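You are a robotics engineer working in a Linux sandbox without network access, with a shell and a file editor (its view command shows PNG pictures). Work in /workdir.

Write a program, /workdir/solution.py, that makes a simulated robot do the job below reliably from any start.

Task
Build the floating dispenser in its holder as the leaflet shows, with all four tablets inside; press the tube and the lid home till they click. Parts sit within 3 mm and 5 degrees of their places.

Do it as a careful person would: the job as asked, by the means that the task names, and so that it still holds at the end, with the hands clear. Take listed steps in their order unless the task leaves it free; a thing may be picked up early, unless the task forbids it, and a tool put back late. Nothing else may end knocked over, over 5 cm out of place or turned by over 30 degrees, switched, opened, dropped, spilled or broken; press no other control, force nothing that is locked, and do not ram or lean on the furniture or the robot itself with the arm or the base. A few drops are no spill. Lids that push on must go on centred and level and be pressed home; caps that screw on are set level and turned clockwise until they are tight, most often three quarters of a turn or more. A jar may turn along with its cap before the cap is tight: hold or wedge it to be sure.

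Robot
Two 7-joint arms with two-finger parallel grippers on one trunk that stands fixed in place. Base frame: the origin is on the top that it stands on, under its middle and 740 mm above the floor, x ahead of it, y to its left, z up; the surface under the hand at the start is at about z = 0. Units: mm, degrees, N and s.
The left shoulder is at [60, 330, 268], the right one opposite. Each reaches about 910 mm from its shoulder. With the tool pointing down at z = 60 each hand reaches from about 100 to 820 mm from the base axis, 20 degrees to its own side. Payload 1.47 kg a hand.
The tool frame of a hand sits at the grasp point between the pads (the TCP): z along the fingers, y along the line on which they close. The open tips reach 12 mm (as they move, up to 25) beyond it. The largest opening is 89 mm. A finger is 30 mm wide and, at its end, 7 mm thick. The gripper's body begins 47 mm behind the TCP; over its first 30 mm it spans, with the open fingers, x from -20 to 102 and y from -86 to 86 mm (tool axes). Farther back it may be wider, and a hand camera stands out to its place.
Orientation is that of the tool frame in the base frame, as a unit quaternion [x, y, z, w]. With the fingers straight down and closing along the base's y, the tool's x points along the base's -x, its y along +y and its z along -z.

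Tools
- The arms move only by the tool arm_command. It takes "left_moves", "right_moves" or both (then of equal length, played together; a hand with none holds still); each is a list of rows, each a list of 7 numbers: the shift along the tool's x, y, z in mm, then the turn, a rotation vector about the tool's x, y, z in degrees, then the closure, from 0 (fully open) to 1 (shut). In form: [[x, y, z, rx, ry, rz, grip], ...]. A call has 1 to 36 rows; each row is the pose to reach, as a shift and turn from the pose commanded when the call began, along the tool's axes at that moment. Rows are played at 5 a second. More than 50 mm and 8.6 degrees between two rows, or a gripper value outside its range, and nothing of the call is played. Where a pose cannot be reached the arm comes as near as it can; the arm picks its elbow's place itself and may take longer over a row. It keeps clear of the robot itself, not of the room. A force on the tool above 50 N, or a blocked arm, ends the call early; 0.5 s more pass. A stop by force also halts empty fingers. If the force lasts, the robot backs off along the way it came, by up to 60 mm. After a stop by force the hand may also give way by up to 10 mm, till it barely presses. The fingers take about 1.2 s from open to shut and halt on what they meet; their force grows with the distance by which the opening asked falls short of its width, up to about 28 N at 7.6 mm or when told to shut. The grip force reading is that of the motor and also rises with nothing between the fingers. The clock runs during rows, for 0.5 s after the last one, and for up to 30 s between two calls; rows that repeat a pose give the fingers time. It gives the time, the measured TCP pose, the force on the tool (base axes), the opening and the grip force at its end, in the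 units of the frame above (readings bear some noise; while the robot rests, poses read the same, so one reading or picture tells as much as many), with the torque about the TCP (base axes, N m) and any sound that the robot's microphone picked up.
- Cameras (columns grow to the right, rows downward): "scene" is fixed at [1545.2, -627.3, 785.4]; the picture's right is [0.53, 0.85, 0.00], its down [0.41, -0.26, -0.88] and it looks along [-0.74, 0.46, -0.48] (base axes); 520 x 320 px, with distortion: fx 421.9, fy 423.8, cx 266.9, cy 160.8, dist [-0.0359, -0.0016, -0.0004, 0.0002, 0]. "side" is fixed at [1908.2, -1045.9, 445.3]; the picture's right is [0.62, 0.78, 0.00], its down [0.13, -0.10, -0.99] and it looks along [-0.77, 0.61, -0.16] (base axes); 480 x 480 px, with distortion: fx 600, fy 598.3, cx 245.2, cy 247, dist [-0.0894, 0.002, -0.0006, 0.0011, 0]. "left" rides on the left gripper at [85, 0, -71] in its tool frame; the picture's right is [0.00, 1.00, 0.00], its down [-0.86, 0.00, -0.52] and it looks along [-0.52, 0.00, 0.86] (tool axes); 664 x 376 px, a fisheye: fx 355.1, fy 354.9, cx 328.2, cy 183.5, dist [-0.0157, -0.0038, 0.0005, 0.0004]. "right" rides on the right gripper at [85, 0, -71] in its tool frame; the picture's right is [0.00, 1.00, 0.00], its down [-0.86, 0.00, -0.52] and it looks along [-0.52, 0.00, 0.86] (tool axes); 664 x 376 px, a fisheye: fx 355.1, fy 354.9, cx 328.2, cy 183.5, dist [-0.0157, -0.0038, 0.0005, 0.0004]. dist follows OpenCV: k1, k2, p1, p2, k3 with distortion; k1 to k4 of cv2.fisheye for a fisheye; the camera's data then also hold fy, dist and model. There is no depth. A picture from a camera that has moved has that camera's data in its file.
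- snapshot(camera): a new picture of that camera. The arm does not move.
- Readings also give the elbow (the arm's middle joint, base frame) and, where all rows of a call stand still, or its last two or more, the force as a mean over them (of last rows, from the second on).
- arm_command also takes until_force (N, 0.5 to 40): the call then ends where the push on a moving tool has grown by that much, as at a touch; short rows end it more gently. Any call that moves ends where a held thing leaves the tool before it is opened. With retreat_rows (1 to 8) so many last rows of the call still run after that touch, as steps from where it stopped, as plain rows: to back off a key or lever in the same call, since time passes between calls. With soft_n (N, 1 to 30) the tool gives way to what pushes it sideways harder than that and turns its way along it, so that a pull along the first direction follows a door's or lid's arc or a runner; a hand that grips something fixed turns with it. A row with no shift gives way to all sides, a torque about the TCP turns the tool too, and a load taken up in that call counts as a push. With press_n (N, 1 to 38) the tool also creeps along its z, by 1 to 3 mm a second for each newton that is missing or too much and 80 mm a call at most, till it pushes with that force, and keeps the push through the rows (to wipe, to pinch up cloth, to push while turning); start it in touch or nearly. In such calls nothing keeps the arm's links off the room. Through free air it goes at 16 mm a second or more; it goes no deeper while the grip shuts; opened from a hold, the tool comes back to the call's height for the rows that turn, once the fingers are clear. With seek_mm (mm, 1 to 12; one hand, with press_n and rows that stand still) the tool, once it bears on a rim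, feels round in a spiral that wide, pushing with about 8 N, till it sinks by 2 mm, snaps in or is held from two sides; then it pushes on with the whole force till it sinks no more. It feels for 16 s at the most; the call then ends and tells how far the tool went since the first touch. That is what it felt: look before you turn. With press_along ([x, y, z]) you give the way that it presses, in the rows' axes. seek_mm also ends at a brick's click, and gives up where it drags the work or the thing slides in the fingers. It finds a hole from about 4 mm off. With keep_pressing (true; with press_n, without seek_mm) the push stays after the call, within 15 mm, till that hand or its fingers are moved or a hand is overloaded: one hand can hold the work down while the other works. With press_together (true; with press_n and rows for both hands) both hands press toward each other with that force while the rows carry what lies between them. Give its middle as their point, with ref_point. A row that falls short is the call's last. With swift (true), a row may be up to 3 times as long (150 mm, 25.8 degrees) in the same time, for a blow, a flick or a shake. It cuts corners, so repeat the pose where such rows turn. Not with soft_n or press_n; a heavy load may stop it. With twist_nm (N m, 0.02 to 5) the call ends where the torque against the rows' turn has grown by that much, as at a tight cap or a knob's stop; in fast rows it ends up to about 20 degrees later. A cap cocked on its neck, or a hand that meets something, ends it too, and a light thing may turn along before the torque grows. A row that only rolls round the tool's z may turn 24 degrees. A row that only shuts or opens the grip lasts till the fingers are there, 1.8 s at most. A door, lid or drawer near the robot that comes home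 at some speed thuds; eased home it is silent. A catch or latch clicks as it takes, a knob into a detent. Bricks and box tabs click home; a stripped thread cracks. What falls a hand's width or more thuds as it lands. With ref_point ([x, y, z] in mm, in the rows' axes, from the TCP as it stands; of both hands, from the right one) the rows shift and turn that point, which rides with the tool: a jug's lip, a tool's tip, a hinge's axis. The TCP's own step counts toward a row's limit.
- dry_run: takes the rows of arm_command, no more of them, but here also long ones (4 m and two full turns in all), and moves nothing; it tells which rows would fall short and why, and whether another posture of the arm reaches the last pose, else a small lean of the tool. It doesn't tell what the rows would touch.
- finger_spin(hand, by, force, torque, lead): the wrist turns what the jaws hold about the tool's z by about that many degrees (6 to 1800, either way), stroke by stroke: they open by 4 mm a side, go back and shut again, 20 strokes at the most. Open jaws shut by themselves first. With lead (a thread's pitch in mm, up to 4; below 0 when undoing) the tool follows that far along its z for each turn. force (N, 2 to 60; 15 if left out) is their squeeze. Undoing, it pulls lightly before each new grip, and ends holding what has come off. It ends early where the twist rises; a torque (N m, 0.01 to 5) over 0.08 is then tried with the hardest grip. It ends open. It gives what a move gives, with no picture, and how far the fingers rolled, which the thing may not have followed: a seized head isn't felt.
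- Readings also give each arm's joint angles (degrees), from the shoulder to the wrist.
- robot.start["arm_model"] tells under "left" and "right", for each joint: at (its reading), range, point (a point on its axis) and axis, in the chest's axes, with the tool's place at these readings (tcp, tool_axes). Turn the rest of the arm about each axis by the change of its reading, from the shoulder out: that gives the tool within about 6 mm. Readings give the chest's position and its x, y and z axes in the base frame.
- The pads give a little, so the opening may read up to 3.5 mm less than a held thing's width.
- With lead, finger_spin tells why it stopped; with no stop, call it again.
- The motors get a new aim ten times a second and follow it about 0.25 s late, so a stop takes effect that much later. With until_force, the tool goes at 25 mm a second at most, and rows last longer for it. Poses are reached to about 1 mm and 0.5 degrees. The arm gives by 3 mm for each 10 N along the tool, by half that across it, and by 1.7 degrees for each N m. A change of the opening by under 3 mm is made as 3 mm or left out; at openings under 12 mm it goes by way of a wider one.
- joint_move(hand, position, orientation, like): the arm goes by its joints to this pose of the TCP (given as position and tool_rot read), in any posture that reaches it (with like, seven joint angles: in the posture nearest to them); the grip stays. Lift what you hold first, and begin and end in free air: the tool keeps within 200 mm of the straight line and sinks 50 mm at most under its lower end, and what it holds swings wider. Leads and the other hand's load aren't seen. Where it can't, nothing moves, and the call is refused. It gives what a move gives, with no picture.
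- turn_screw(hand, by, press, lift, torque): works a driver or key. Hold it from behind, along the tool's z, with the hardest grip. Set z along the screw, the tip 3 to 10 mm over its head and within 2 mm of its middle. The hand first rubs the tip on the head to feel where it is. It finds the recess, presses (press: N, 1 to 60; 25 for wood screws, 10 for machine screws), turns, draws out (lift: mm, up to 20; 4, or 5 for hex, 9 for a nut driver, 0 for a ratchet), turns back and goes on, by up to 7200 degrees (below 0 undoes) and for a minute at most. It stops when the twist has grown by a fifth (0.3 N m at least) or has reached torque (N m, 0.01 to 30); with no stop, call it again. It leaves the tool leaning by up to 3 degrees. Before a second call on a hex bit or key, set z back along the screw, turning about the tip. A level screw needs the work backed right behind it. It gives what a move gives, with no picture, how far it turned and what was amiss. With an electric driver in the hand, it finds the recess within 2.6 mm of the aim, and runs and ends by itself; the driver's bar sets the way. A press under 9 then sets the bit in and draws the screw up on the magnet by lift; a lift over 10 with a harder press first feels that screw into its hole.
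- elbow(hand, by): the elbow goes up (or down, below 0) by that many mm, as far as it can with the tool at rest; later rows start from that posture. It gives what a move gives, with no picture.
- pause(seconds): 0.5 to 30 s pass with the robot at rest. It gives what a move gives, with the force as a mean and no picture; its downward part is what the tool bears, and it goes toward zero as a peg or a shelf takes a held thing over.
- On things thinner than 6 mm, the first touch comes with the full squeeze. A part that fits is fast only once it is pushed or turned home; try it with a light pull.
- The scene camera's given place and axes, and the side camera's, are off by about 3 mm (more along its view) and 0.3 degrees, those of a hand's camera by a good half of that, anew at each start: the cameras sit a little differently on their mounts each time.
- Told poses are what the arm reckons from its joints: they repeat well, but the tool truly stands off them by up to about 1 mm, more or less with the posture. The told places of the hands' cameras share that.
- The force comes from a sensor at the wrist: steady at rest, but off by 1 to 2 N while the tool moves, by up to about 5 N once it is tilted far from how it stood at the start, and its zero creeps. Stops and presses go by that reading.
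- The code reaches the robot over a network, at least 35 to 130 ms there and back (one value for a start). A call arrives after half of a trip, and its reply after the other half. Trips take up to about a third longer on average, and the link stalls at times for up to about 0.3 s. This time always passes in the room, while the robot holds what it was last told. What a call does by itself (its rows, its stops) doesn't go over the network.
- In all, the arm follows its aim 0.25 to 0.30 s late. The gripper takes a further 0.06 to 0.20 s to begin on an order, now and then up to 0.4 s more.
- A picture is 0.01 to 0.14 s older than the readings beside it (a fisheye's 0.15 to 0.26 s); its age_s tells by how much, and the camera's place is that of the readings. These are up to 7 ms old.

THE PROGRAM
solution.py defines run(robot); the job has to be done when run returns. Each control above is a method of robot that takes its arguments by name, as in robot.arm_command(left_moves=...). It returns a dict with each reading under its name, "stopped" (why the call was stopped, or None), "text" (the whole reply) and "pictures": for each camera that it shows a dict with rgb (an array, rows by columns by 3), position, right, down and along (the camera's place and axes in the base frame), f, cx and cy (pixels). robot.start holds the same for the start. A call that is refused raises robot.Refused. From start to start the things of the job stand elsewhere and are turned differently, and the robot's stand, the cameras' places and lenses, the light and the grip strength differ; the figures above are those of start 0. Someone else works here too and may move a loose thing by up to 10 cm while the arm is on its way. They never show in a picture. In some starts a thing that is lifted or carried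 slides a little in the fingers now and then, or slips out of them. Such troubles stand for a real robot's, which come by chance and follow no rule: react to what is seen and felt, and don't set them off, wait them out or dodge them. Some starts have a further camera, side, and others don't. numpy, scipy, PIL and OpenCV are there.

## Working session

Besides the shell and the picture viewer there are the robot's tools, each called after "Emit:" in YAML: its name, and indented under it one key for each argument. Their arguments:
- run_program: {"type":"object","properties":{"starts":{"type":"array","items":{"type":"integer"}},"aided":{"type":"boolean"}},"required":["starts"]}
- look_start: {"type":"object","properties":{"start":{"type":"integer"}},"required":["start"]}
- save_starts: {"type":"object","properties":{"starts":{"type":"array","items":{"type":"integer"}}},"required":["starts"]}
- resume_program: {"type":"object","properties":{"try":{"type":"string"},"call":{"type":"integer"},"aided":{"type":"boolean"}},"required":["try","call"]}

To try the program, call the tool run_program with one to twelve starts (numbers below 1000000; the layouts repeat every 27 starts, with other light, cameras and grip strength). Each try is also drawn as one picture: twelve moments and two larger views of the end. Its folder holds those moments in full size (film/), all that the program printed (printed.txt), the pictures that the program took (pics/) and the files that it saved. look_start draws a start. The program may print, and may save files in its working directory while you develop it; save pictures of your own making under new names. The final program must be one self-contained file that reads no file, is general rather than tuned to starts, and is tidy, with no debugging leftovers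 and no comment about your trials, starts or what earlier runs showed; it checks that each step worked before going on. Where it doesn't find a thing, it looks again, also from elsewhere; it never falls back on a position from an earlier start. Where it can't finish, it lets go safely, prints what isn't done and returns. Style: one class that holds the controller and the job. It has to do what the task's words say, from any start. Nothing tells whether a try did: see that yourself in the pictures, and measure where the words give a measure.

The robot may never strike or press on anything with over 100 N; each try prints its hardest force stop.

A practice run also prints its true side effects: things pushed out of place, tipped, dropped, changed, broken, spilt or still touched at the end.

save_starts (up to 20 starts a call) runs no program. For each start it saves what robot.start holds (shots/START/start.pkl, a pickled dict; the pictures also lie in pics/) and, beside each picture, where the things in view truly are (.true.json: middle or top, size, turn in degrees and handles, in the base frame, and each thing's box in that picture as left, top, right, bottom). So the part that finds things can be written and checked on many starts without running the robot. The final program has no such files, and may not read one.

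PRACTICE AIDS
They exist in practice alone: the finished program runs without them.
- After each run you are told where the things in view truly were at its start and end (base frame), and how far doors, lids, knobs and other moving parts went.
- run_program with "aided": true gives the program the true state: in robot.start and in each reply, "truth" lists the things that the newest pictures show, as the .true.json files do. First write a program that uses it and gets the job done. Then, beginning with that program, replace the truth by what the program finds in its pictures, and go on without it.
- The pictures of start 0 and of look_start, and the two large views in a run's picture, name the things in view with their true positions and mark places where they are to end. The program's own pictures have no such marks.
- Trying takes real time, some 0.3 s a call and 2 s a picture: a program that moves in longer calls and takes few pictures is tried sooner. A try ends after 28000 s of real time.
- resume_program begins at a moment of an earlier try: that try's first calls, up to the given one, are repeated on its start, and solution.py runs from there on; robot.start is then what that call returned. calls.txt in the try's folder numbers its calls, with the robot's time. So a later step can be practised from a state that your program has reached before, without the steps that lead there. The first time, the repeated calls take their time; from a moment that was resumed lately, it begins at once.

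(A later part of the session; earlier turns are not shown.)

```bash
cd /workdir; wc -l src/*.py; cat src/40_finding.py
```

```text
    85 src/10_head.py
   143 src/20_parts.py
   191 src/30_vision.py
   467 src/40_finding.py
   245 src/50_arms.py
  1011 src/60_job.py
  2142 total
# ------------------------------------------------------------------------------------------
# Finding the holder, the leaflet and the wall
# ------------------------------------------------------------------------------------------
CELL = 5.0
GROUND = np.stack(np.meshgrid(np.arange(-100, 1400, CELL), np.arange(-900, 900, CELL), indexing="ij"), -1)


def ground_maps(views, height=0.0):
    """Maps from above: where any view shows bare table, and where the views show pale or dark."""
    points = np.dstack([GROUND, np.full(GROUND.shape[:2], height)])
    counts = {name: np.zeros(GROUND.shape[:2]) for name in ("table", "pale", "dark", "free")}
    for view in views:
        pixels = project(view, points)
        for name, count in counts.items():
            count += sample(colour_masks(view)[name].astype(np.float32), pixels) * in_picture(view, pixels, 1)
    table = ndimage.binary_opening(counts["table"] > 0.6, iterations=2)
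    labels = ndimage.label(table)[0]
    table &= labels == np.bincount(labels[table], minlength=1).argmax()
    shares = {name: counts[name] / np.maximum(counts["free"], 1) * ~table for name in ("pale", "dark")}
    return dict(table=table * 1.0, covered=(counts["free"] > 0.5) & ~table, **shares)


def best_match(layers, size, yaws):
    """Score, place and yaw at which a pattern fits best. A layer is a map and a function that
    tells which places (ahead, aside) of the pattern should show on that map."""
    steps = np.arange(-size, size + 1, CELL)
    x, y = np.meshgrid(steps, steps, indexing="ij")
    best = (-np.inf, None, None)
    for yaw in yaws:
        cos, sin, _ = level(yaw)
        score = 0
        for image, region in layers:
            kernel = region(cos * x + sin * y, abs(cos * y - sin * x)).astype(np.float32)
            score = score + cv2.filter2D(image.astype(np.float32), -1, kernel / kernel.sum(), borderType=0)
        if score.max() / len(layers) > best[0]:
            best = (score.max() / len(layers), GROUND[np.unravel_index(score.argmax(), score.shape)], yaw)
    return best


def find_holder(views):
    """The dark square plate as (x, y, yaw), or None."""
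    maps = ground_maps(views, PLATE_TOP)
    dark = maps["dark"] * (np.linalg.norm(GROUND, axis=-1) > 110)
    score, place, yaw = best_match(
        [(dark, lambda ahead, aside: np.maximum(abs(ahead), aside) < PLATE_HALF),
         (maps["table"], lambda ahead, aside: abs(np.maximum(abs(ahead), aside) - PLATE_HALF - 8) < 8)],
        110, range(-44, 46, 2))
    return np.array([*place, yaw]) if score > 0.7 else None


def find_leaflet(views):
    """The middle of the leaflet's lower edge and the way in which it leans, or None."""
    maps = ground_maps(views)
    score, place, yaw = best_match(
        [(maps["table"], lambda ahead, aside: (abs(ahead + 12) < 12) & (aside < LEAFLET_HALF)),
         (maps["pale"], lambda ahead, aside: (abs(ahead - 12) < 12) & (aside < LEAFLET_HALF)),
         (maps["covered"], lambda ahead, aside: (abs(ahead - 90) < 90) & (aside < LEAFLET_HALF)),
         (maps["table"], lambda ahead, aside: (abs(ahead - 45) < 45) & (abs(aside - LEAFLET_HALF - 15) < 15))],
        290, np.arange(-135, 135, 1.5))
    return np.array([*place, yaw]) if score > 0.75 else None


def find_wall(views, holder, leaflet):
    """The wall behind the leaflet, which runs along the table: its direction and its distance."""
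    away = level(holder[2] + 90 * np.round((leaflet[2] - holder[2]) / 90))[:2]
    cells = GROUND[ground_maps(views)["table"] > 0]
    strips = np.round(cells @ [-away[1], away[0]] / 40)
    edge = np.percentile([(cells[strips == strip] @ away).max() for strip in np.unique(strips)], 75)
    behind = leaflet[:2] + LEAFLET_DEPTH * level(leaflet[2])[:2]
    return np.append(away, 0.0), max(edge, behind @ away) + WALL_GAP


def bolt_pixels(view, holder):
    """Pixels of the holder's bolt heads near where they are expected; NaN for those not seen."""
    places, grey = bolt_places(holder), view.rgb.mean(-1)
    rows, columns = np.indices(grey.shape)
    found = np.full((4, 2), np.nan)
    for index, place in enumerate(places):
        pixel, scale = project(view, place), view.focal[0] / np.linalg.norm(place - view.pos)
        if not in_picture(view, pixel, 13 * scale) or behind_fingers(view, place[None], 6.0)[0]:
            continue
        for radius in (11.0, 9.5, 9.5, 7.6, 7.6):
            near = np.hypot(columns - pixel[0], rows - pixel[1]) < radius * scale
            low, high = np.percentile(grey[near], [25, 88])
            weight = np.clip((grey[near] - low) / (high - low + 1e-6) * 2.5 - 0.5, 0, 1) + 1e-9
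            pixel = np.array([weight @ columns[near], weight @ rows[near]]) / weight.sum()
        if high > 1.3 * low:
            found[index] = pixel
    return found


def fit_holder_and_mount(views, holder):
    """Fits the holder and the error of a hand camera's mount to the bolts in that hand's views.
    Gives both, or None where too few bolts agree."""
    mount = np.zeros(6)
    for _ in range(2):
        pixels = np.array([bolt_pixels(remounted(view, mount), holder) for view in views])
        seen = ~np.isnan(pixels[..., 0])
        if seen.sum() < 6:
            return None

        def misfit(values):
            model = np.array([project(remounted(view, values[3:]), bolt_places(values)) for view in views])
            return np.concatenate([(model - pixels)[seen].ravel(), values[3:6] * 0.15, values[6:] * 1.5])

        result = least_squares(misfit, np.concatenate([holder, mount]), loss="cauchy", f_scale=0.7)
        holder, mount = result.x[:3], result.x[3:]
    return (holder, mount) if np.percentile(abs(result.fun[:-6]), 75) < 1.0 else None


# ------------------------------------------------------------------------------------------
# Finding the loose parts
# ------------------------------------------------------------------------------------------
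def rest_height(kind, lying):
    """How high the middle of a part is when it rests on the table."""
    if lying:
        return TUBE_REST_HEIGHT if kind == "tube" else PARTS[kind].radius
    return PARTS[kind].height / 2


def lying_slant(kind):
    return TUBE_REST_SLANT if kind == "tube" else 90.0


def resting(kind, place, lying_towards=None):
    """A part at rest on the table: upright, or lying with its top towards a heading."""
    if lying_towards is None:
        return thing(kind, [*place[:2], rest_height(kind, False)])
    lean = np.radians(lying_slant(kind))
    return thing(kind, [*place[:2], rest_height(kind, True)], np.sin(lean) * level(lying_towards) + np.cos(lean) * UP)


def is_lying(part):
    return bool(45 < slant(part.axis) < 135)


def is_on_edge(part):
    return part.kind in DROPPED_IN and is_lying(part)


def is_unusual(part):
    """Whether a part rests otherwise than it is laid out: the tube lying, the others upright."""
    return is_lying(part) != (part.kind == "tube") or slant(part.axis) > 135


def is_perched(part):
    """Whether a part rests on something higher than the table."""
    return part.centre[2] > rest_height(part.kind, is_lying(part)) + 3.5


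def patch_maps(view, colour):
    """A view's patches of one colour, and four layers: how well each pixel suits the inside of
    such a part, how well its surroundings, whether it shows table, and whether it is in sight."""
    masks = colour_masks(view)
    if (colour, "patches") not in masks:
        solid = cv2.morphologyEx(masks[colour].astype(np.uint8), cv2.MORPH_CLOSE, np.ones((3, 3), np.uint8)) > 0
        labels = ndimage.label(ndimage.binary_fill_holes(solid) & ~solid)[0]
        holes = (labels > 0) & (np.bincount(labels.ravel())[labels] < 0.06 * labels.size)
        patches = solid | holes
        solid |= holes & ~masks["table"]
        inside = np.where(solid, 1.0, np.where(masks["table"], 0.0, 0.4))
        around = np.where(masks["table"], 1.0, np.where(solid, 0.0, 0.75))
        layers = np.dstack([inside, around, masks["table"], masks["free"]]) * masks["free"][..., None]
        masks[colour, "patches"] = patches, cv2.GaussianBlur(layers.astype(np.float32), (0, 0), 0.8)
    return masks[colour, "patches"]


def silhouette(view, part, core=False):
    """A part's convex outline in a view. Its core leaves out what may be lost in the shade; of a
    disc on its edge, that is all but the top of its rim."""
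    shape = PARTS[part.kind]
    corners = circles(shape.core if core else shape.outline, 24)[0] @ frame_along(part.axis).T + part.centre
    if core and shape.colour == "pale" and part.kind != "float":
        corners = corners[corners[:, 2] > (0.85 if is_on_edge(part) else 0.3) * corners[:, 2].max()]
    return cv2.convexHull(project(view, corners).astype(np.float32), clockwise=False)[:, 0]


def covers(view, part, point, margin):
    """Whether a point lies within a part's silhouette, widened by `margin` pixels."""
    return cv2.pointPolygonTest(silhouette(view, part), tuple(map(float, project(view, point))), True) > -margin


def rim_pixels(hull, widening):
    """Evenly spaced pixels round a convex outline that is widened by so many pixels."""
    hull = np.vstack([hull, hull[:1]])
    run = np.append(0, np.cumsum(np.linalg.norm(np.diff(hull, axis=0), axis=1)))
    rim = np.column_stack([np.interp(np.linspace(0, run[-1], 48, endpoint=False), run, each) for each in hull.T])
    return rim + widening * unit(np.roll(rim, -1, 0) - np.roll(rim, 1, 0))[:, ::-1] * [1, -1]


def outline_match(view, part, span, count=9):
    """Slides a part's outline over the table by up to `span`. Gives the best match with the
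    view's colours, the share of the outline that is in sight, and the shift."""
    steps = np.linspace(-span, span, count)
    shifts = np.stack(np.meshgrid(steps, steps, 0.0), -1).reshape(-1, 3)
    slide = (project(view, part.centre + shifts) - project(view, part.centre))[:, None]
    slack = view.focal[0] / np.linalg.norm(part.centre - view.pos) * (0.6 + 0.7 * span / (count - 1))
    layers, core = patch_maps(view, PARTS[part.kind].colour)[1], rim_pixels(silhouette(view, part, True), -0.5 - slack)
    inner, deeper = sample(layers, slide + core), sample(layers, slide + 0.6 * core + 0.4 * core.mean(0))
    outer = sample(layers, slide + rim_pixels(silhouette(view, part), 2.0 + slack))
    seen = np.minimum(inner[..., 3].mean(1), outer[..., 3].mean(1))
    filled = (inner[..., 0] * (1 - 0.5 * deeper[..., 2])).sum(1) / (inner[..., 3].sum(1) + 1)
    apart = outer[..., 1].sum(1) / (outer[..., 3].sum(1) + 1)
    score = (filled + apart - 1) * (outer[..., 2].mean(1) > 0.3 * seen) * (seen > 0.3)
    best = score.argmax()
    return score[best], seen[best], shifts[best]


def is_gone(view, part):
    """Whether a view shows bare table where a part is thought to be. A tablet in the shade may
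    have the table's colour, but it is lighter than what lies round it."""
    core = rim_pixels(silhouette(view, part, True), 0.0)
    inside = np.array([share * core + (1 - share) * core.mean(0) for share in (0.3, 0.6)])
    if sample(patch_maps(view, "pale")[1], inside)[..., 2].mean() < (0.7 if part.kind == "float" else 0.5):
        return False
    light, around = colour_masks(view)["light"], rim_pixels(silhouette(view, part), 4.0)
    return np.median(sample(light, inside)) < np.median(sample(light, around[None])) + 0.3


def patch_middles(view, colour):
    """Middle pixel and inner radius of each patch of a colour that has table beside it."""
    patches, layers = patch_maps(view, colour)
    depth = cv2.GaussianBlur(ndimage.distance_transform_edt(np.pad(patches, 1))[1:-1, 1:-1], (0, 0), 1.5)
    peaks = np.argwhere((depth == ndimage.maximum_filter(depth, 9)) & (depth > 2))
    middles = []
    for row, column in sorted(peaks, key=lambda peak: -depth[tuple(peak)]):
        pixel, radius = np.array([column, row]), depth[row, column]
        ring = pixel + (1.5 * radius + 3) * circles([(1, 0)], 24)[0][None, :, :2]
        if sample(layers, ring)[0, :, 2].mean() > 0.15 and all(
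                np.linalg.norm(pixel - other) > 1.2 * size for other, size in middles):
            middles.append((pixel, radius))
    return middles


def fitted_poses(view, kind, pixel, radius, allowed):
    """The best upright and the best lying pose of a part at a patch with that inner radius."""
    shape = PARTS[kind]
    for headings in [[None]] if kind in ("float", "tablet") else [[None], range(0, 180, 15)]:
        place = at_height(view, pixel, rest_height(kind, headings[0] is not None))
        distance = np.linalg.norm(place - view.pos)
        width, narrowest = radius * distance / view.focal[0], 0.35 * min(shape.radius, shape.height / 2)
        if not allowed(place) or distance > 3 * view.pos[2] or not narrowest < width < 1.35 * shape.radius + 4:
            continue
        size, best = max(shape.radius, shape.height / 2), None
        for span, turns in ((0.6 * size, headings), (0.15 * size, (-6, 0, 6)), (0.05 * size, (-2, 0, 2))):
            options = turns if best is None else [None] if best[1] is None else [best[1] + each for each in turns]
            best = max(((outline_match(view, resting(kind, place, each), span), each) for each in options),
                       key=lambda match: match[0][0])
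            place = place + best[0][2]
            if best[0][0] < 0.35:
                break
        if best[0][0] > 0.5 and best[0][1] > 0.5:
            part = resting(kind, place, best[1])
            part.view = view
            yield part


def fit_at_rest(view, part):
    """Fits a loose part to its edges. Where few of them are found, it may rest in another way."""
    def best_fit(axes, lying):
        errors = [(0, 4.0), (1, 4.0)] + [(5, 4.0)] * lying
        guesses = [thing(kind, at_height(view, project(view, part.centre), rest_height(kind, lying)), axis)
                   for kind in PARTS if LOOKS_LIKE.get(kind, kind) == part.kind for axis in axes]
        return max((fit_edges([view], guess, twists_along(np.eye(3), *errors), len(errors)) for guess in guesses),
                   key=lambda each: each.support)

    swivels = range(-90, 90, 15) if is_on_edge(part) else [0]
    best = best_fit([turn(angle * UP) @ part.axis for angle in swivels], is_lying(part))
    if best.support < 0.5 and part.kind != "float":
        sideways = [resting(part.kind, part.centre, angle).axis for angle in range(0, 180, 15)]
        other = best_fit([UP, -UP], False) if is_lying(part) else best_fit(sideways, True)
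        best = other if other.support > max(best.support + 0.2, 0.6) else best
    if part.kind in OPEN_END and not is_lying(best):
        best.axis = cup_axis(view, best)
    return best


def cup_axis(view, cup):
    """The axis of a standing sleeve or lid, by whether a dark inner wall shows within its upper rim."""
    top = PARTS[cup.kind].height / 2
    rim, wall = (surface_values(view, colour_masks(view)["light"], thing(cup.kind, cup.centre), rings)[0]
                 for rings in ([(24.7, top)], [(19, top), (21, top)]))
    if len(wall) < 80:
        return cup.axis
    return UP * OPEN_END[cup.kind] * (1 if np.median(rim) - np.percentile(wall, 15) > 0.38 else -1)


def surface_values(view, image, part, rings):
    """An image's values on circles round a part's axis, and how squarely the wall faces the camera there."""
    points, tangents = (each @ frame_along(part.axis).T for each in circles(rings, 48))
    facing = (np.cross(tangents, part.axis) * unit(view.pos - part.centre - points)).sum(1)
    pixels = project(view, part.centre + points)
    clear = in_picture(view, pixels, 1) & ~behind_fingers(view, part.centre + points, 1.0)
    return sample(image, pixels[None])[0][clear], facing[clear]


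def slot_evidence(views, tube):
    """A vector along the tube, away from the end that shows slots; it is longer the plainer that is."""
    lead = 0.0
    for view in views:
        grooves = cv2.morphologyEx(colour_masks(view)["light"], cv2.MORPH_BLACKHAT, np.ones((13, 13), np.uint8))
        ends = [surface_values(view, grooves, tube, [(22.2, end * along) for along in range(18, 52, 3)])
                for end in (-1, 1)]
        if all((facing > 0.35).sum() > 30 for _, facing in ends):
            foot, top = (values[facing > 0.35].mean() for values, facing in ends)
            lead += foot - top
    return lead * tube.axis


def other_way_round(part):
    return part.axis * [-1, -1, 1] if is_lying(part) else -part.axis


def tints(views, disc):
    """How green a disc looks in each view, the table being 1: tablets are tinted, the ballast is bare metal."""
    found = []
    for view in views:
        face = PARTS[disc.kind].height / 2 * np.sign((view.pos - disc.centre) @ disc.axis)
        image = np.dstack([colour_masks(view)["green"], view.smooth.max(-1)])
        values = surface_values(view, image, disc, [(4, face), (9, face)])[0]
        if len(values) > 60 and np.median(values[:, 1]) < 245:
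            found.append(np.median(values[:, 0]))
    return found


def stack_height(view, tablet):
    """How high the top tablet in the tube reaches, by how large its dark disc looks from above."""
    heights = np.arange(10.0, 135.0)
    rings = circles([(PARTS["tablet"].radius, height) for height in heights], 72)[0] + tablet.centre * [1, 1, 0]
    light = sample(colour_masks(view)["light"], project(view, rings).reshape(len(heights), 72, 2))
    light = ndimage.gaussian_filter1d(light, 1, axis=1, mode="wrap")
    edge = heights[ndimage.gaussian_filter1d(light, 2, axis=0, order=1).argmax(0)]
    return np.median(edge + np.roll(edge, 36)) / 2 + 2.3


def on_face(view, image, part):
    """An image's values on the middle of a disc's upper face."""
    return surface_values(view, image, part, [(radius, PARTS[part.kind].height / 2) for radius in range(3, 12, 2)])[0]


def shows_edges(view, tablet):
    """Whether edges cross the top of the stack, where a tablet that lies flat shows its smooth face."""
    slopes = ndimage.gaussian_gradient_magnitude(colour_masks(view)["light"], 1.5)
    return np.percentile(on_face(view, slopes, tablet), 95) > 0.08


def lies_flat(view, tablet):
    """Whether the top tablet is level and no higher than it is on level ones."""
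    return not shows_edges(view, tablet) and stack_height(view, tablet) < top_of(tablet) + 7.5


def is_in_tube(view, tablet):
    """Whether a view from straight above shows a tablet in the shade of the tube, on those before it."""
    light, tube = colour_masks(view)["light"], PARTS["tube"]
    rim = surface_values(view, light, thing("tube", [*tablet.centre[:2], tube.seat]), [TOP_FACES["tube"]])[0]
    return (np.percentile(on_face(view, light, tablet), 95) < np.median(rim) - 0.15
            and min(tints([view], tablet), default=1.0) > TINT_LIMIT - 0.05
            and (stack_height(view, tablet) > top_of(tablet) - 6.5 or shows_edges(view, tablet)))


def is_seated(view, part):
    """Whether a view from above shows a part in its place in the dispenser."""
    shape = PARTS[part.kind]
    if part.kind == "tablet":
        return is_in_tube(view, part)
    colour = colour_masks(view)[shape.colour].astype(np.float32)
    face = surface_values(view, colour, part, [np.array(TOP_FACES[part.kind]) - [0.0, shape.height / 2]])[0]
    return face.sum() > 0.6 * len(face) and (part.kind in DROPPED_IN or fit_from_above(view, part).support > 0.3)


def fit_from_above(view, part):
    return fit_edges([view], part, twists_along(np.eye(3), (0, 2.5), (1, 2.5), (2, 0.7)), 2, seen_from_above(part.kind))


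def fit_on_edge(view, sleeve):
    """The best fit of the ballast as standing on its edge in the sleeve's pocket."""
    shape = PARTS["ballast"]
    edges = SimpleNamespace(**{**vars(shape), "rims": np.array([(17.0, -5.0), (17.0, 5.0)])})
    centre = [*sleeve.centre[:2], shape.seat + shape.radius]
    twists = twists_along(np.eye(3), (0, 1.5), (1, 1.5), (5, 6.0))
    fits = (fit_edges([view], thing("ballast", centre, level(angle)), twists, 3, edges) for angle in range(0, 180, 20))
    return max(fits, key=lambda fit: fit.support)


def find_parts(views, kinds, allowed, built=()):
    """The loose parts of these kinds in some views, at `allowed` places and apart from those `built` in."""
    shapes = {"tablet" if kind == "ballast" else kind for kind in kinds}
    candidates = [part for view in views for colour in {PARTS[kind].colour for kind in shapes}
                  for pixel, radius in patch_middles(view, colour) for kind in shapes if PARTS[kind].colour == colour
                  for part in fitted_poses(view, kind, pixel, radius, allowed) if allowed(part.centre)]
    for part in candidates:
        matches = np.array([outline_match(view, part, 3.0 if len(views) > 1 else 0.5, 5)[:2] for view in views])
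        matches[:, 0] -= 0.12 * is_unusual(part)
        part.match = max(matches[:, 0] * (matches[:, 1] > 0.5))
        part.weight = (np.maximum(matches[:, 0] - 0.4, 0) ** 2 * matches[:, 1]).sum()
    found = []
    for part in sorted(candidates, key=lambda each: -each.weight):
        if part.match > 0.6 and not any(is_gone(view, part) for view in views) and not any(
                covers(part.view, other, part.centre, 2) or np.linalg.norm(part.centre - other.centre) < 25
                for other in [*built, *found]):
            found.append(part)
    for part in found:
        part.pointing = slot_evidence(views, part) if part.kind == "tube" else np.zeros(3)
        part.tints = tints(views, part) if part.kind == "tablet" else []
    return found


def find_on_edge(view, allowed, known):
    """The discs that stand on their edge at `allowed` places, apart from the `known` parts."""
    found = []
    for pixel, radius in patch_middles(view, "pale"):
        top = at_height(view, pixel, 1.8 * PARTS["tablet"].radius)
        distance = np.linalg.norm(top - view.pos)
        if (allowed(top) and distance < 1.8 * view.pos[2] and 3 < radius * distance / view.focal[0] < 12
                and not any(covers(view, other, top, 2) for other in [*known, *found])):
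            disc = fit_at_rest(view, resting("tablet", top, 0.0))
            match = outline_match(view, disc, 1.0, 3)[0]
            if is_lying(disc) and disc.support > 0.45 and match > 0.55:
                found.append(thing("tablet", disc.centre, disc.axis, match=match, pointing=np.zeros(3), tints=[]))
    return found


def patch_depths(view, colour, places, known):
    """How deep (mm) some places lie within a view's patches of a colour, which may go on behind the
    fingers and the `known` parts, and whether the view shows that colour at the places themselves."""
    shown, hidden = patch_maps(view, colour)[0].copy(), ~colour_masks(view)["free"]
    for part in known:
        outline = np.round(silhouette(view, part)).astype(np.int32)
        cover = cv2.dilate(cv2.fillConvexPoly(np.zeros(shown.shape, np.uint8), outline, 1), np.ones((5, 5))) > 0
        hidden, shown = hidden | cover, shown & ~(cover & (PARTS[part.kind].colour == colour))
    pixels = project(view, places)
    depth = ndimage.map_coordinates(ndimage.distance_transform_edt(shown | hidden), pixels.T[::-1], order=1, cval=999)
    return (depth * np.linalg.norm(places - view.pos, axis=1) / view.focal[0],
            ndimage.map_coordinates(shown, pixels.T[::-1], order=0))


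def fit_freely(views, part, doubt):
    """Fits a part that may rest in any way to its edges."""
    twists = twists_along(frame_along(part.axis), (0, 4.0), (1, 4.0), (2, 4.0), (3, 8.0), (4, 8.0))
    return fit_edges(views, part, doubt * twists, 3)


def find_perched(views, kind, places, supports, known):
    """A part of a kind that rests in any pose on one of the `supports` (distance functions), as
    views from several sides show it at some `places` and apart from the `known` parts; or None."""
    shape, gaps = PARTS[kind], np.min([distance(places) for distance in supports], axis=0)
    size = np.hypot(shape.radius, shape.height / 2)
    depths, shown = map(np.array, zip(*(patch_depths(view, shape.colour, places, known) for view in views)))
    score = np.minimum(depths.min(0), shape.radius) * (depths.min(0) > 5) * (shown.sum(0) > 2)
    seed = (score * np.sqrt(shown.sum(0)) * (gaps < size)).argmax()
    if not score[seed] or gaps[seed] >= size:
        return None
    core = places[(score > 0.85 * score[seed]) & (np.linalg.norm(places - places[seed], axis=1) < 1.5 * size)]
    centre, views = core.mean(0), [view for view, shows in zip(views, shown[:, seed]) if shows][-3:]
    if kind == "tube":
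        length = np.linalg.eigh((core - centre).T @ (core - centre))[1][:, -1]
        guesses = [thing(kind, centre + shift * length, way * length)
                   for way in (-1, 1) for shift in range(-30, 31, 15)]
    else:
        guesses = [thing(kind, centre, turn(lean * level(angle)) @ UP) for lean in range(0, 91, 18)
                   for angle in np.arange(0, 360, 360 / (1 + round(15 * np.sin(np.radians(lean)))))]
    fits = sorted((fit_freely(views, guess, 1.5) for guess in guesses), key=lambda fit: -fit.support)[:8]
    best = max((fit_freely(views, fit_freely(views, fit, 1.0), 0.5) for fit in fits), key=lambda fit: fit.support)
    best.views, best.gap = views, clearances([part_balls(best)], supports).min()
    return best
```

```bash
cd /workdir; sed -n 1,520p src/60_job.py
```

```text
# ------------------------------------------------------------------------------------------
# The job
# ------------------------------------------------------------------------------------------
class Setback(Exception):
    """A step went otherwise than planned; the job goes on from a fresh look."""


class Cramped(Setback):
    """No plan was found within the usual margins."""


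class HeldUp(Setback):
    """The arm did not follow its rows, though it met nothing."""


class DispenserBuilder:
    """Drives the robot and keeps track of the job. One hand works at a time while the other is parked."""

    def __init__(self, robot):
        self.robot, self.readings = robot, robot.start
        self.chains = {hand: arm_chain(robot.start["arm_model"][hand], robot.start) for hand in HANDS}
        self.opening = dict.fromkeys(HANDS, FULL_OPENING)
        self.mounts = {hand: np.zeros(6) for hand in HANDS}
        self.calibrated = set()
        self.sockets = {}            # the dispenser's axis, as each hand has seen it since the last step
        self.parking, self.parked_arm = {}, {}
        self.active = None           # the hand that is away from its parking place
        self.held = None             # the part in the active hand, in the tool frame
        self.loose, self.built = [], []
        self.unchecked = None        # the hand that has yet to see the last of the built parts in its place
        self.clicked = False         # since the last part went in
        self.setbacks = 0            # likewise
        self.slack = 0.0             # how much of the room kept round the robot itself may be used up
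        self.faults = []             # what is amiss with the parts that are in
        self.barred = []             # poses at which a hand was held up
        self.refused = []            # postures from which the elbow could not be set right
        self.chance = np.random.default_rng(0)
        self.focus = np.zeros(3)     # where a missing part is looked for first
        self.retrieving = False      # whether the last attempt broke off while a fallen part was being retrieved
        self.holder = self.table = self.furniture = None
        # The last three are raised where a picture shows too little to measure anything in it.
        self.mishaps = (Setback, robot.Refused, ValueError, IndexError, cv2.error)

    def note(self, text):
        print(f"{self.readings['clock']:6.1f} s  {text}")

    # ---- readings and plain moves ------------------------------------------------------------
    def pose(self, hand):
        return (np.array(self.readings[hand + "_position"], float),
                Rotation.from_quat(self.readings[hand + "_tool_rot"]).as_matrix())

    def angles(self, hand):
        return np.array(self.readings[hand + "_joint angles"], float)

    def width(self, hand):
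        return self.readings[hand + "_gripper_width"]

    def play(self, hand, poses, **options):
        """Plays poses as rows. Tells whether the call was stopped at a touch that was asked for."""
        for first in range(0, len(poses), CALL_ROWS):
            pos, rot = self.pose(hand)
            rows = [[*(place - pos) @ rot, *turn_between(rot, facing) @ rot, 1 - self.opening[hand] / FULL_OPENING]
                    for place, facing in poses[first:first + CALL_ROWS]]
            self.readings = self.robot.arm_command(**{hand + "_moves": np.array(rows).tolist()}, **options)
            stopped = self.readings["stopped"]
            self.clicked |= "snap" in self.readings["text"].partition("heard:")[2]
            if "heard" in self.readings["text"]: self.debug("heard", self.readings["text"].partition("heard")[2].splitlines()[0])
            if self.held and self.width(hand) < PARTS[self.held.kind].width - 12:
                self.debug("slip", stopped, self.pose(hand)[0], self.width(hand))
                raise Setback(f"the {self.held.kind} slipped out of the fingers")
            if stopped and options:
                return True
            miss = np.linalg.norm(self.pose(hand)[0] - poses[:first + CALL_ROWS][-1][0])
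            if stopped or (miss > 12 and "press_n" not in options):
                self.debug("short", hand, self.pose(hand)[0], poses[:first + CALL_ROWS][-1][0], self.angles(hand), self.readings["text"].splitlines()[-2][:200])
                self.barred += [(hand, *self.pose(hand)), (hand, *poses[-1])]
                raise Setback(stopped) if stopped else HeldUp("the arm fell short")
        return False

    def straight(self, hand, pos, rot=None, step=ROW_SHIFT, **options):
        """Goes to a pose along a straight line, in rows of at most `step`."""
        begin, facing = self.pose(hand)
        rotation = np.zeros(3) if rot is None else turn_between(facing, rot)
        count = int(np.ceil(max(np.linalg.norm(pos - begin) / step, np.linalg.norm(rotation) / ROW_TURN, 1)))
        shares = np.minimum(np.arange(1, count + 2) / count, 1)
        return self.play(hand, [(begin + share * (pos - begin), turn(share * rotation) @ facing) for share in shares],
                         **options)

    def settle(self, hand, pos, rot):
        """Goes to a pose nearby and corrects what the arm leaves over."""
        for _ in range(4):
            if np.linalg.norm(self.pose(hand)[0] - pos) < 0.45:
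                break
            self.straight(hand, pos, rot, step=15)

    def feel(self, hand, pos, force, rot=None):
        """Goes slowly towards a place; tells whether something was touched on the way."""
        return self.straight(hand, pos, rot, step=5, until_force=force)

    def set_fingers(self, hand, opening):
        self.opening[hand] = min(opening, FULL_OPENING)
        self.play(hand, [self.pose(hand)] * 3)

    def joint_move(self, hand, pos, rot, posture):
        self.readings = self.robot.joint_move(
            hand=hand, position=pos.tolist(), orientation=Rotation.from_matrix(rot).as_quat().tolist(),
            like=posture.tolist())
        if self.readings["stopped"]:
            raise Setback(self.readings["stopped"])

    def look(self, hand):
        picture = self.robot.snapshot(camera=hand)["pictures"][hand]
        self.debug_picture(hand)
        return remounted(make_view(picture, self.width(hand)), self.mounts[hand])

    # ---- free space and routes -----------------------------------------------------------------
    def obstacles(self, hand, without=()):
        """What is in the way of a hand, apart from some parts and pieces of furniture."""
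        return ([distance for name, distance in self.furniture.items() if name not in without]
                + [part_solid(part) for part in self.loose + self.built if not any(part is each for each in without)]
                + [drum(self.chains[hand].points[0] * [1, 1, 0], UP, PEDESTAL_RADIUS - self.slack / 3, 680)]
                + [self.parked_solid(OTHER[hand])])

    def parked_solid(self, hand):
        return ball_cluster(self.parked_arm[hand] - [0, 0, 0, self.slack])

    def arm_gaps(self, hand, postures):
        """Gaps between the arm's links and the room, the assembly and the other arm."""
        things = [*self.furniture.values(), *map(part_solid, self.built), floor_at(0.0)]
        return clearances([arm_balls(self.chains[hand], each) for each in postures],
                          things + [self.parked_solid(OTHER[hand])])

    def hand_gaps(self, hand, poses, opening, held=None, without=(), floor=None):
        """Gaps between the hand, with what it holds, and all else. The fingers may come down to the
        table, unless a `floor` is given that they are to stay above."""
        fingers, body = hand_balls(opening)
        balls = np.vstack([fingers, body] + ([part_balls(held)] if held else []))
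        gaps = clearances([placed_balls(balls, *pose) for pose in poses], self.obstacles(hand, without))
        lifted = [placed_balls(body if floor is None else balls, *pose) for pose in poses]
        return np.vstack([gaps, clearances(lifted, [floor_at(floor or 0.0)])])

    def postures_along(self, hand, angles, poses):
        """The postures that the arm takes along poses, or None if it can't follow them."""
        postures = [angles]
        for pos, rot in poses:
            postures.append(follow(self.chains[hand], postures[-1], pos, rot))
            if postures[-1] is None or abs(postures[-1] - postures[-2]).max() > 25:
                return None
        return postures

    def spare(self, hand, pos, rot, *ends):
        """The least room (mm) and joint range (degrees) that the arm, with its elbow up, has to spare
        on its way from a pose to some places; below zero if it can't go there."""
        postures = [natural_posture(self.chains[hand], hand, pos, rot)]
        for end in ends if postures[0] is not None else ():
            line = np.linspace(pos, end, int(np.linalg.norm(end - pos) / 30) + 2)[1:]
            postures += self.postures_along(hand, postures[0], [(place, rot) for place in line]) or [None]
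        if any(each is None for each in postures):
            return -1.0
        elbow, wrist = np.array(postures)[:, [3, 5]].T
        return min(elbow.min() - STRAIGHTEST_ELBOW - 3, 171 + self.slack / 6 - elbow.max(), wrist.min() - 12,
                   self.arm_gaps(hand, postures).min() - 9)

    def workable(self, options, now=True):
        """Sorts options (cost, hand, pos, rot, ends, ...) and leaves those that the arm can do, the
        easy ones first. With `now`, there has to be a way from where it is to the first of `ends`;
        without, only easy ones count."""
        tight = []
        for option in sorted(options, key=lambda each: each[0]):
            spare = self.spare(*option[1:4], *option[4])
            if 0 <= spare < 8:
                tight.append(option)
            elif spare >= 8 and (not now or self.route(option[1], option[4][0], option[3]) is not None):
                yield option
        yield from (each for each in tight if now and self.route(each[1], each[4][0], each[3]) is not None)

    def can_swing(self, hand, first, last):
        """Whether there is room to go from one posture to another by the joints."""
        between = np.linspace(first, last, 7)
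        poses = [forward(self.chains[hand], each)[:2] for each in between]
        gaps = self.hand_gaps(hand, poses, self.width(hand), self.held)
        return is_clear(gaps, 15) and is_clear(self.arm_gaps(hand, between), 8)

    def with_elbow_up(self, hand, angles):
        """A posture without the elbow's sideways drift, if that matters and there is room to take it."""
        chain = self.chains[hand]
        posture = follow(chain, angles, *forward(chain, angles)[:2], elbow_up=True)
        was_refused = any(abs(each - angles).max() < 4 for each in self.refused)
        if posture is None or abs(posture - angles).max() < 8 or was_refused:
            return angles
        return posture if self.can_swing(hand, angles, posture) else angles

    def route(self, hand, pos, rot):
        """The lowest clear way to a pose, as legs between which the elbow is set right, or None."""
        chain, angles = self.chains[hand], self.angles(hand)
        begin, end = polar(chain, hand, *self.pose(hand)), polar(chain, hand, pos, rot)
        begin[3] = angles[6] + 180 + wrap(begin[3] - angles[6] - 180)
        opening = max(self.width(hand), self.opening[hand])
        for corners in ways_between(begin, end):
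            legs = [leg for leg in (sweep(chain, hand, *pair) for pair in zip(corners, corners[1:])) if leg]
            poses = sum(legs, [self.pose(hand)])
            if not is_clear(self.hand_gaps(hand, poses, opening, self.held, floor=LOOSE_TOP), 20):
                continue
            postures = [angles]
            for leg in legs:
                more = self.postures_along(hand, self.with_elbow_up(hand, postures[-1]), leg)
                if more is None:
                    break
                postures += more
            else:
                gaps = self.arm_gaps(hand, postures)
                if is_clear(gaps, 8) and gaps[:, -1].min() > 5 and postures[-1][5] > 0:
                    return legs
        return None

    def raise_elbow(self, hand):
        """Sets the elbow right where that is due; tells whether the arm is now as planned."""
        angles = self.angles(hand)
        posture = self.with_elbow_up(hand, angles)
        try:
            if posture is not angles:
                self.joint_move(hand, *self.pose(hand), posture)
        except self.robot.Refused:
            self.debug("refused", hand, angles, posture)
            self.refused.append(angles)
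            return False
        return True

    def travel(self, hand, pos, rot):
        """Moves a hand through free air, after parking the other one."""
        if self.active not in (hand, None):
            self.park(self.active)
        legs = self.route(hand, pos, rot)
        if legs is None:
            raise Cramped("no clear way for the arm")
        self.active = hand
        for leg in legs:
            if not self.raise_elbow(hand):
                return self.travel(hand, pos, rot)
            self.play(hand, leg + leg[-1:])
        self.raise_elbow(hand)

    def park(self, hand):
        """Takes a hand to its parking place, by its joints if there is no other way."""
        chain, roll = self.chains[hand], np.clip(self.angles(hand)[6] + 180, 45, 315)
        pos, rot = cartesian(chain, hand, [*self.parking[hand], roll, 0.0])
        try:
            self.travel(hand, pos, rot)
        except (Cramped, HeldUp):
            posture = natural_posture(chain, hand, pos, rot)
            if not self.can_swing(hand, self.angles(hand), posture):
                raise
            self.joint_move(hand, pos, rot, posture)
        self.active = hand if self.held else None

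    def choose_parking(self, hand):
        """A place high up and as far to the hand's own side as the wall allows."""
        chain = self.chains[hand]
        for outward, radius in ((40, 390), (25, 390), (10, 390), (0, 360), (-10, 320), (-20, 320)):
            place = [SIDE[hand] * outward, radius, 380.0]
            poses = [cartesian(chain, hand, [*place, roll, 0.0]) for roll in range(45, 360, 45)]
            body = [placed_balls(hand_balls(FULL_OPENING)[1], *pose) for pose in poses]
            posture = natural_posture(chain, hand, *poses[3])
            balls = np.vstack([*body, arm_balls(chain, posture)])
            if (clearances([balls], self.furniture.values()).min() > 12
                    and clearances(body, self.furniture.values()).min() > 25):
                break
        self.parking[hand] = place
        self.parked_arm[hand] = np.vstack([balls + [0, 0, 0, 15], shoulder_balls(chain, posture)])

    def effort(self, hand, pos, rot):
        """Rough cost of bringing a hand to a pose. It grows near the arm's limits and where the hand
        was held up before, and after setbacks it is blurred so that other choices get their turn."""
< truncated lines 274-277 >
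                          and np.linalg.norm(turn_between(facing, rot)) < 35 for other, place, facing in self.barred)
        return (abs(then[3] - self.angles(hand)[6] - 180) / 90 + abs(then[0] - now[0]) / 90 + strain
                + 2 * (hand != self.active) + self.setbacks * self.chance.random())

    # ---- looking -------------------------------------------------------------------------------
    def survey(self):
        """Looks over the table with both hands and finds the furniture and the parts."""
        order = sorted(HANDS, key=lambda hand: SIDE[hand] * self.pose(hand)[0][1])
        for hand in order:
            self.straight(hand, np.maximum(self.pose(hand)[0], [-np.inf, -np.inf, LEAFLET_TOP + 65]))
        views, leaflet = [], None
        for count, (place, tilt) in enumerate(SURVEY_POSES, 1):
            for hand in order:
                pos, rot = np.array(place, float) * [1, SIDE[hand], 1], attitude(0.0, tilt)
                self.joint_move(hand, pos, rot, natural_posture(self.chains[hand], hand, pos, rot))
                views.append(self.look(hand))
            if count >= 2:
                self.holder, leaflet = find_holder(views), find_leaflet(views)
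                if self.holder is not None and leaflet is not None:
                    break
        else:
            raise Setback("the holder and the leaflet were not both found")
        self.table = cv2.convexHull(GROUND[ground_maps(views)["table"] > 0].astype(np.float32))
        self.furniture = furniture(self.holder, leaflet, find_wall(views, self.holder, leaflet))
        self.debug_room = (leaflet, find_wall(views, self.holder, leaflet))
        self.update(views)
        self.debug("holder", self.holder, len(self.loose))
        for hand in HANDS:
            self.choose_parking(hand)
        for hand in HANDS:
            self.park(hand)

    def is_open_table(self, place, margin=0.0):
        """Whether a place is on the table, within reach and clear of the furniture."""
        shoulders = min(np.hypot(*(place - chain.points[0])[:2]) for chain in self.chains.values())
        point = np.array([[place[0], place[1], 20.0]])
        return (cv2.pointPolygonTest(self.table, (float(place[0]), float(place[1])), True) > 25 + margin
                and 75 + margin < shoulders < 950
                and all(self.furniture[name](point)[0] > 8 + margin for name in ("leaflet", "socket", "mast_foot")))

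    def update(self, views):
        """Brings the list of loose parts up to date with what some views show."""
        wanted = [LOOKS_LIKE.get(kind, kind) for kind in BUILD_ORDER[len(self.built):]]
        kept = [part for part in self.loose if not any(is_gone(view, part) for view in views)]
        self.loose = []
        for part in find_parts(views, wanted, self.is_open_table, self.built):
            twins = [old for old in kept if np.linalg.norm(old.centre - part.centre) < 30]
            kept = [old for old in kept if not any(old is twin for twin in twins)]
            for twin in twins:
                part.pointing, part.tints = part.pointing + twin.pointing, part.tints + twin.tints
            if part.pointing @ part.axis < 0:
                part.axis = other_way_round(part)
            known = sum(other.kind == part.kind for other in self.loose + kept)
            is_missing = known < wanted.count(part.kind) + (part.kind == "tablet")
            is_piece = part.kind == "tablet" and any(
                covers(part.view, old, part.centre, 2) for old in kept if old.kind in ("tube", "float"))
            if twins or (not is_piece and (part.match > 0.8 or is_missing)):
                self.loose.append(part)
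        self.loose += kept

    def forget(self, *parts):
        self.loose = [each for each in self.loose if not any(each is part for part in parts)]

    def viewpoints(self, point, distance, tilts, off_axis, hands=HANDS, yaws=range(0, 360, 15), nearest=0):
        """Poses at least `nearest` ahead of the trunk from which a hand's camera sees a point, the handiest first."""
        options = []
        for hand in hands:
            for rank, rot in ((rank, attitude(yaw, tilt)) for rank, tilt in enumerate(tilts) for yaw in yaws):
                pos = looking_at(point, distance, rot, off_axis)
                if pos[0] > nearest and self.hand_gaps(hand, [(pos, rot)], FULL_OPENING, floor=LOOSE_TOP).min() > 20:
                    options.append((self.effort(hand, pos, rot) + 2 * rank, hand, pos, rot, [pos]))
        return (option[1:4] for option in self.workable(options))

    def look_round(self, point, distance, tilts, hands):
        """Looks at a point from up to five sides; gives the views so far after each."""
        views, yaws = [], []
        while len(views) < 5:
            others = [yaw for yaw in range(0, 360, 15)
                      if all(abs(wrap(yaw - each)) > 55 + 30 * (len(yaws) < 3) for each in yaws)]
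            hand, pos, rot = next(self.viewpoints(point, distance, tilts, 20, hands, others), (None, None, None))
            if hand is None:
                return
            self.opening[hand] = FULL_OPENING
            self.travel(hand, pos, rot)
            views.append(self.look(hand))
            yaws.append(yaw_and_tilt(rot)[0])
            yield views

    def calibrate(self, hand):
        """Measures the holder and the mount of a hand's camera from several sides."""
        for views in self.look_round(np.array([*self.holder[:2], BOLT_TOP]), 210, (0, -20), [hand]):
            result = fit_holder_and_mount(views, self.holder) if len(views) >= 3 else None
            if result:
                self.holder, self.mounts[hand] = result[0], self.mounts[hand] + result[1]
                self.sockets[hand] = self.holder[:2]
                self.furniture.update(holder_solids(self.holder))
                self.calibrated.add(hand)
                self.debug("calibrated", hand, *result, len(views))
                return
        self.note(f"setback: the {hand} hand has no good view of the holder")

    def search_holder(self, kind):
        """Looks on and round the holder for a part that has fallen there; gives it if it is off the table."""
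        middle = np.array([*self.holder[:2], 0.0])
        *_, views = [], *self.look_round(middle + UP * self.mouth() / 3, 230 + self.mouth() / 2, (12, 0), HANDS)
        places = middle + np.mgrid[-130:131:4, -130:131:4, 8:self.mouth() + 50:4].reshape(3, -1).T
        known = self.built + [part for part in self.loose if part.kind != LOOKS_LIKE.get(kind, kind)
                              or np.linalg.norm((part.centre - middle)[:2]) > PLATE_HALF + 50]
        supports = [*holder_solids(self.holder).values(), *map(part_solid, self.built)]
        part = find_perched(views, kind, places, supports, known) if views else None
        self.debug("fallen", kind, len(views), self.pics, *([part.centre, part.axis, part.support, part.gap, is_perched(part)] if part else []))
        return part if part and part.support > 0.35 and part.gap < 3 and is_perched(part) else None

    def candidates(self, kind):
        """The loose parts that may be of a kind. The ballast is the disc with the least tint."""
        parts = [part for part in self.loose if part.kind == LOOKS_LIKE.get(kind, kind)]
        if kind != "ballast" or not parts:
            return parts
        tint, palest = min(((np.median(part.tints or TINT_LIMIT), part) for part in parts), key=lambda each: each[0])
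        return [palest] if tint < TINT_LIMIT or len(parts) > BUILD_ORDER.count("tablet") else []

    def search(self, kind):
        """Looks over the table, outwards from the focus, till a part of that kind is in sight."""
        cells = np.array([[*cell, 10.0] for cell in GROUND[::8, ::8].reshape(-1, 2)])
        cells, views = cells[[self.is_open_table(cell) for cell in cells]], []
        while len(cells) and not self.candidates(kind):
            point = cells[np.linalg.norm(cells - self.focus, axis=1).argmin()]
            unseen = np.linalg.norm(cells - point, axis=1) > 60
            for hand, pos, rot in self.viewpoints(point, 400, (-15, 10), 22, nearest=170):
                self.opening[hand] = FULL_OPENING
                self.travel(hand, pos, rot)
                view = self.look(hand)
                views.append(view)
                self.update([view])
                unseen &= ~(in_picture(view, project(view, cells), 45) & ~behind_fingers(view, cells, 6.0)
                            & (sight_lines(view, project(view, cells))[:, 2] < -0.7))
                break
            cells = cells[unseen]
        if kind in DROPPED_IN and not self.candidates(kind):
            for view in views:
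                self.loose += find_on_edge(view, self.is_open_table, self.loose + self.built)
            self.debug("on edge", *(np.array([*each.centre, heading(each.axis), each.match]) for each in self.loose if is_on_edge(each)))
        if not self.candidates(kind):
            self.focus = np.array([*self.holder[:2], 0.0])
            if kind == BUILD_ORDER[len(self.built)] and self.active:
                self.count_in(self.active)
            raise Setback(f"no {kind} is on the table")

    def locate(self, hand, part):
        """Measures a loose part from close by; None if it is no longer there."""
        view = self.look(hand)
        self.update([view])
        near = [each for each in self.loose
                if each.kind == part.kind and np.linalg.norm(each.centre - part.centre) < 30]
        for each in near:
            fit = fit_at_rest(view, each)
            match = outline_match(view, fit, 1.0, 3)[0]
            self.debug("locate", each.kind, fit.centre, fit.centre - each.centre, slant(each.axis), slant(fit.axis), fit.support, float(match), each.tints[:2], each.pointing @ each.axis, self.pics)
            if match + fit.support > 0.9:
                each.centre, each.axis = fit.centre, fit.axis
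                each.pointing = fit.axis if each.kind in OPEN_END else each.pointing
                return each
        self.forget(*near)
        return None

    def measure_held(self, hand):
        """Measures how the part sits in the fingers; tells whether that worked."""
        view, (pos, rot) = self.look(hand), self.pose(hand)

        def fitted(guess, doubt):
            twists = twists_along(rot, (0, 3.0 * doubt), (2, 3.0 * doubt), (4, 5.0 * doubt), (1, 0.7), (3, 0.5))
            return fit_edges([view], in_base(guess, pos, rot), twists, 3)

        best = fitted(self.held, 1)
        if best.support < 0.55:
            wider = fitted(self.held, 3)
            best = wider if wider.support > max(best.support + 0.1, 0.42) else best
        if best.support < 0.4 and best.kind == "tube":
            fits = [fitted(swung(self.held, angle, slide), 2)
                    for angle in range(-150, 151, 15) for slide in (0, 18, 36)]
            best = max((fit for fit in fits if fit.support > 0.5 and fit.edges > 100),
                       key=lambda fit: (fit.support - 0.3) * fit.edges, default=best)
        self.debug("held", best.kind, in_tool(best, pos, rot).centre, in_tool(best, pos, rot).centre - self.held.centre, righting_tilt(in_tool(best, pos, rot)), best.support, self.width(hand), self.pics)
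        if best.support > 0.3:
            self.held = in_tool(best, pos, rot)
        return best.support > 0.3

    def inspect(self, hand):
        """Looks down on the assembly and measures where its axis stands. Gives the view if that worked
        and if most views show the newest part, where that is unchecked, in its place; otherwise None."""
        top, votes = max(self.built, key=top_of), 0
        point = np.array([*top.centre[:2], top_of(top)])
        tilts = (-15,) if self.unchecked and self.built[-1].kind == "tablet" else (-15, 0)
        self.opening[hand] = FULL_OPENING
        for _, pos, rot in islice(self.viewpoints(point, 135, tilts, 17, [hand]), 0, 12, 4):
            self.travel(hand, pos, rot)
            view = self.look(hand)
            fit = fit_from_above(view, top)
            newest = thing(self.built[-1].kind, [*fit.centre[:2], self.built[-1].centre[2]])
            self.debug("inspect", hand, top.kind, fit.centre, fit.support, self.built[-1].kind, len(self.built), self.pics, is_seated(view, newest), *([float(stack_height(view, newest) - top_of(newest)), np.array(tints([view], newest)), lies_flat(view, newest)] if newest.kind == "tablet" else []))
            if fit.support > 0.45:
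                votes += 1 if not self.unchecked or is_seated(view, newest) else -1
            if votes > 0:
                self.sockets[hand] = fit.centre[:2]
                for part in self.built:
                    part.centre[:2] = fit.centre[:2]
                return view
        return None

    def find_axis(self, hand):
        """Has a hand measure where the next part is to go."""
        if not self.built:
            self.calibrate(hand)
        elif not self.inspect(hand):
            raise Setback("the dispenser is not seen as it should be")

    # ---- planning ------------------------------------------------------------------------------
    def grasp_place(self, part, rot, lowest):
        """Where the TCP goes to take a part. Where room is short, the fingers stay above the plate and
        the flat parts while they take a lying sleeve or tube."""
        high = self.slack >= 20 and is_lying(part) and part.kind in ("sleeve", "tube")
        return grasp_position(part, rot, lowest, PARTS["lid"].height + 3.5 if high else 3.0)

    def grasps(self, part, lowest, hands, attitudes, without=(), penalty=lambda rot: 0.0):
        """The ways (cost, hand, orientation) to take a part, the best first. For a part that is
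        only thought to be there, `without` names the real one."""
        options, opening = [], min(PARTS[part.kind].width + FINGER_ROOM, FULL_OPENING)
        for hand in hands:
            for rot in attitudes:
                pos = self.grasp_place(part, rot, lowest)
                above = hover_position(part, pos, rot)
                if not 150 < np.linalg.norm((pos - 230 * rot[:, 2] - self.chains[hand].points[0])[:2]) < 760:
                    continue
                line = [(place, rot) for place in np.linspace(above, pos, 5)]
                gap = min(self.hand_gaps(hand, line, opening, without=[part, *without]).min(),
                          self.hand_gaps(hand, line[-1:], PARTS[part.kind].width, without=[part, *without]).min() + 1.5)
                if gap > 3 and (rot[2, 2] < -0.999 or is_clear(
                        self.hand_gaps(hand, line, opening, in_tool(part, pos, rot), [part, *without]), 3)):
                    cost = self.effort(hand, above, rot) + max(0.0, 16 - gap) / 3 + penalty(rot)
                    options.append((cost, hand, pos, rot, [above]))
        return ((cost, hand, rot) for cost, hand, _, rot, _ in self.workable(options, now=not without))

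    def direct_grasp(self, part, without=()):
```

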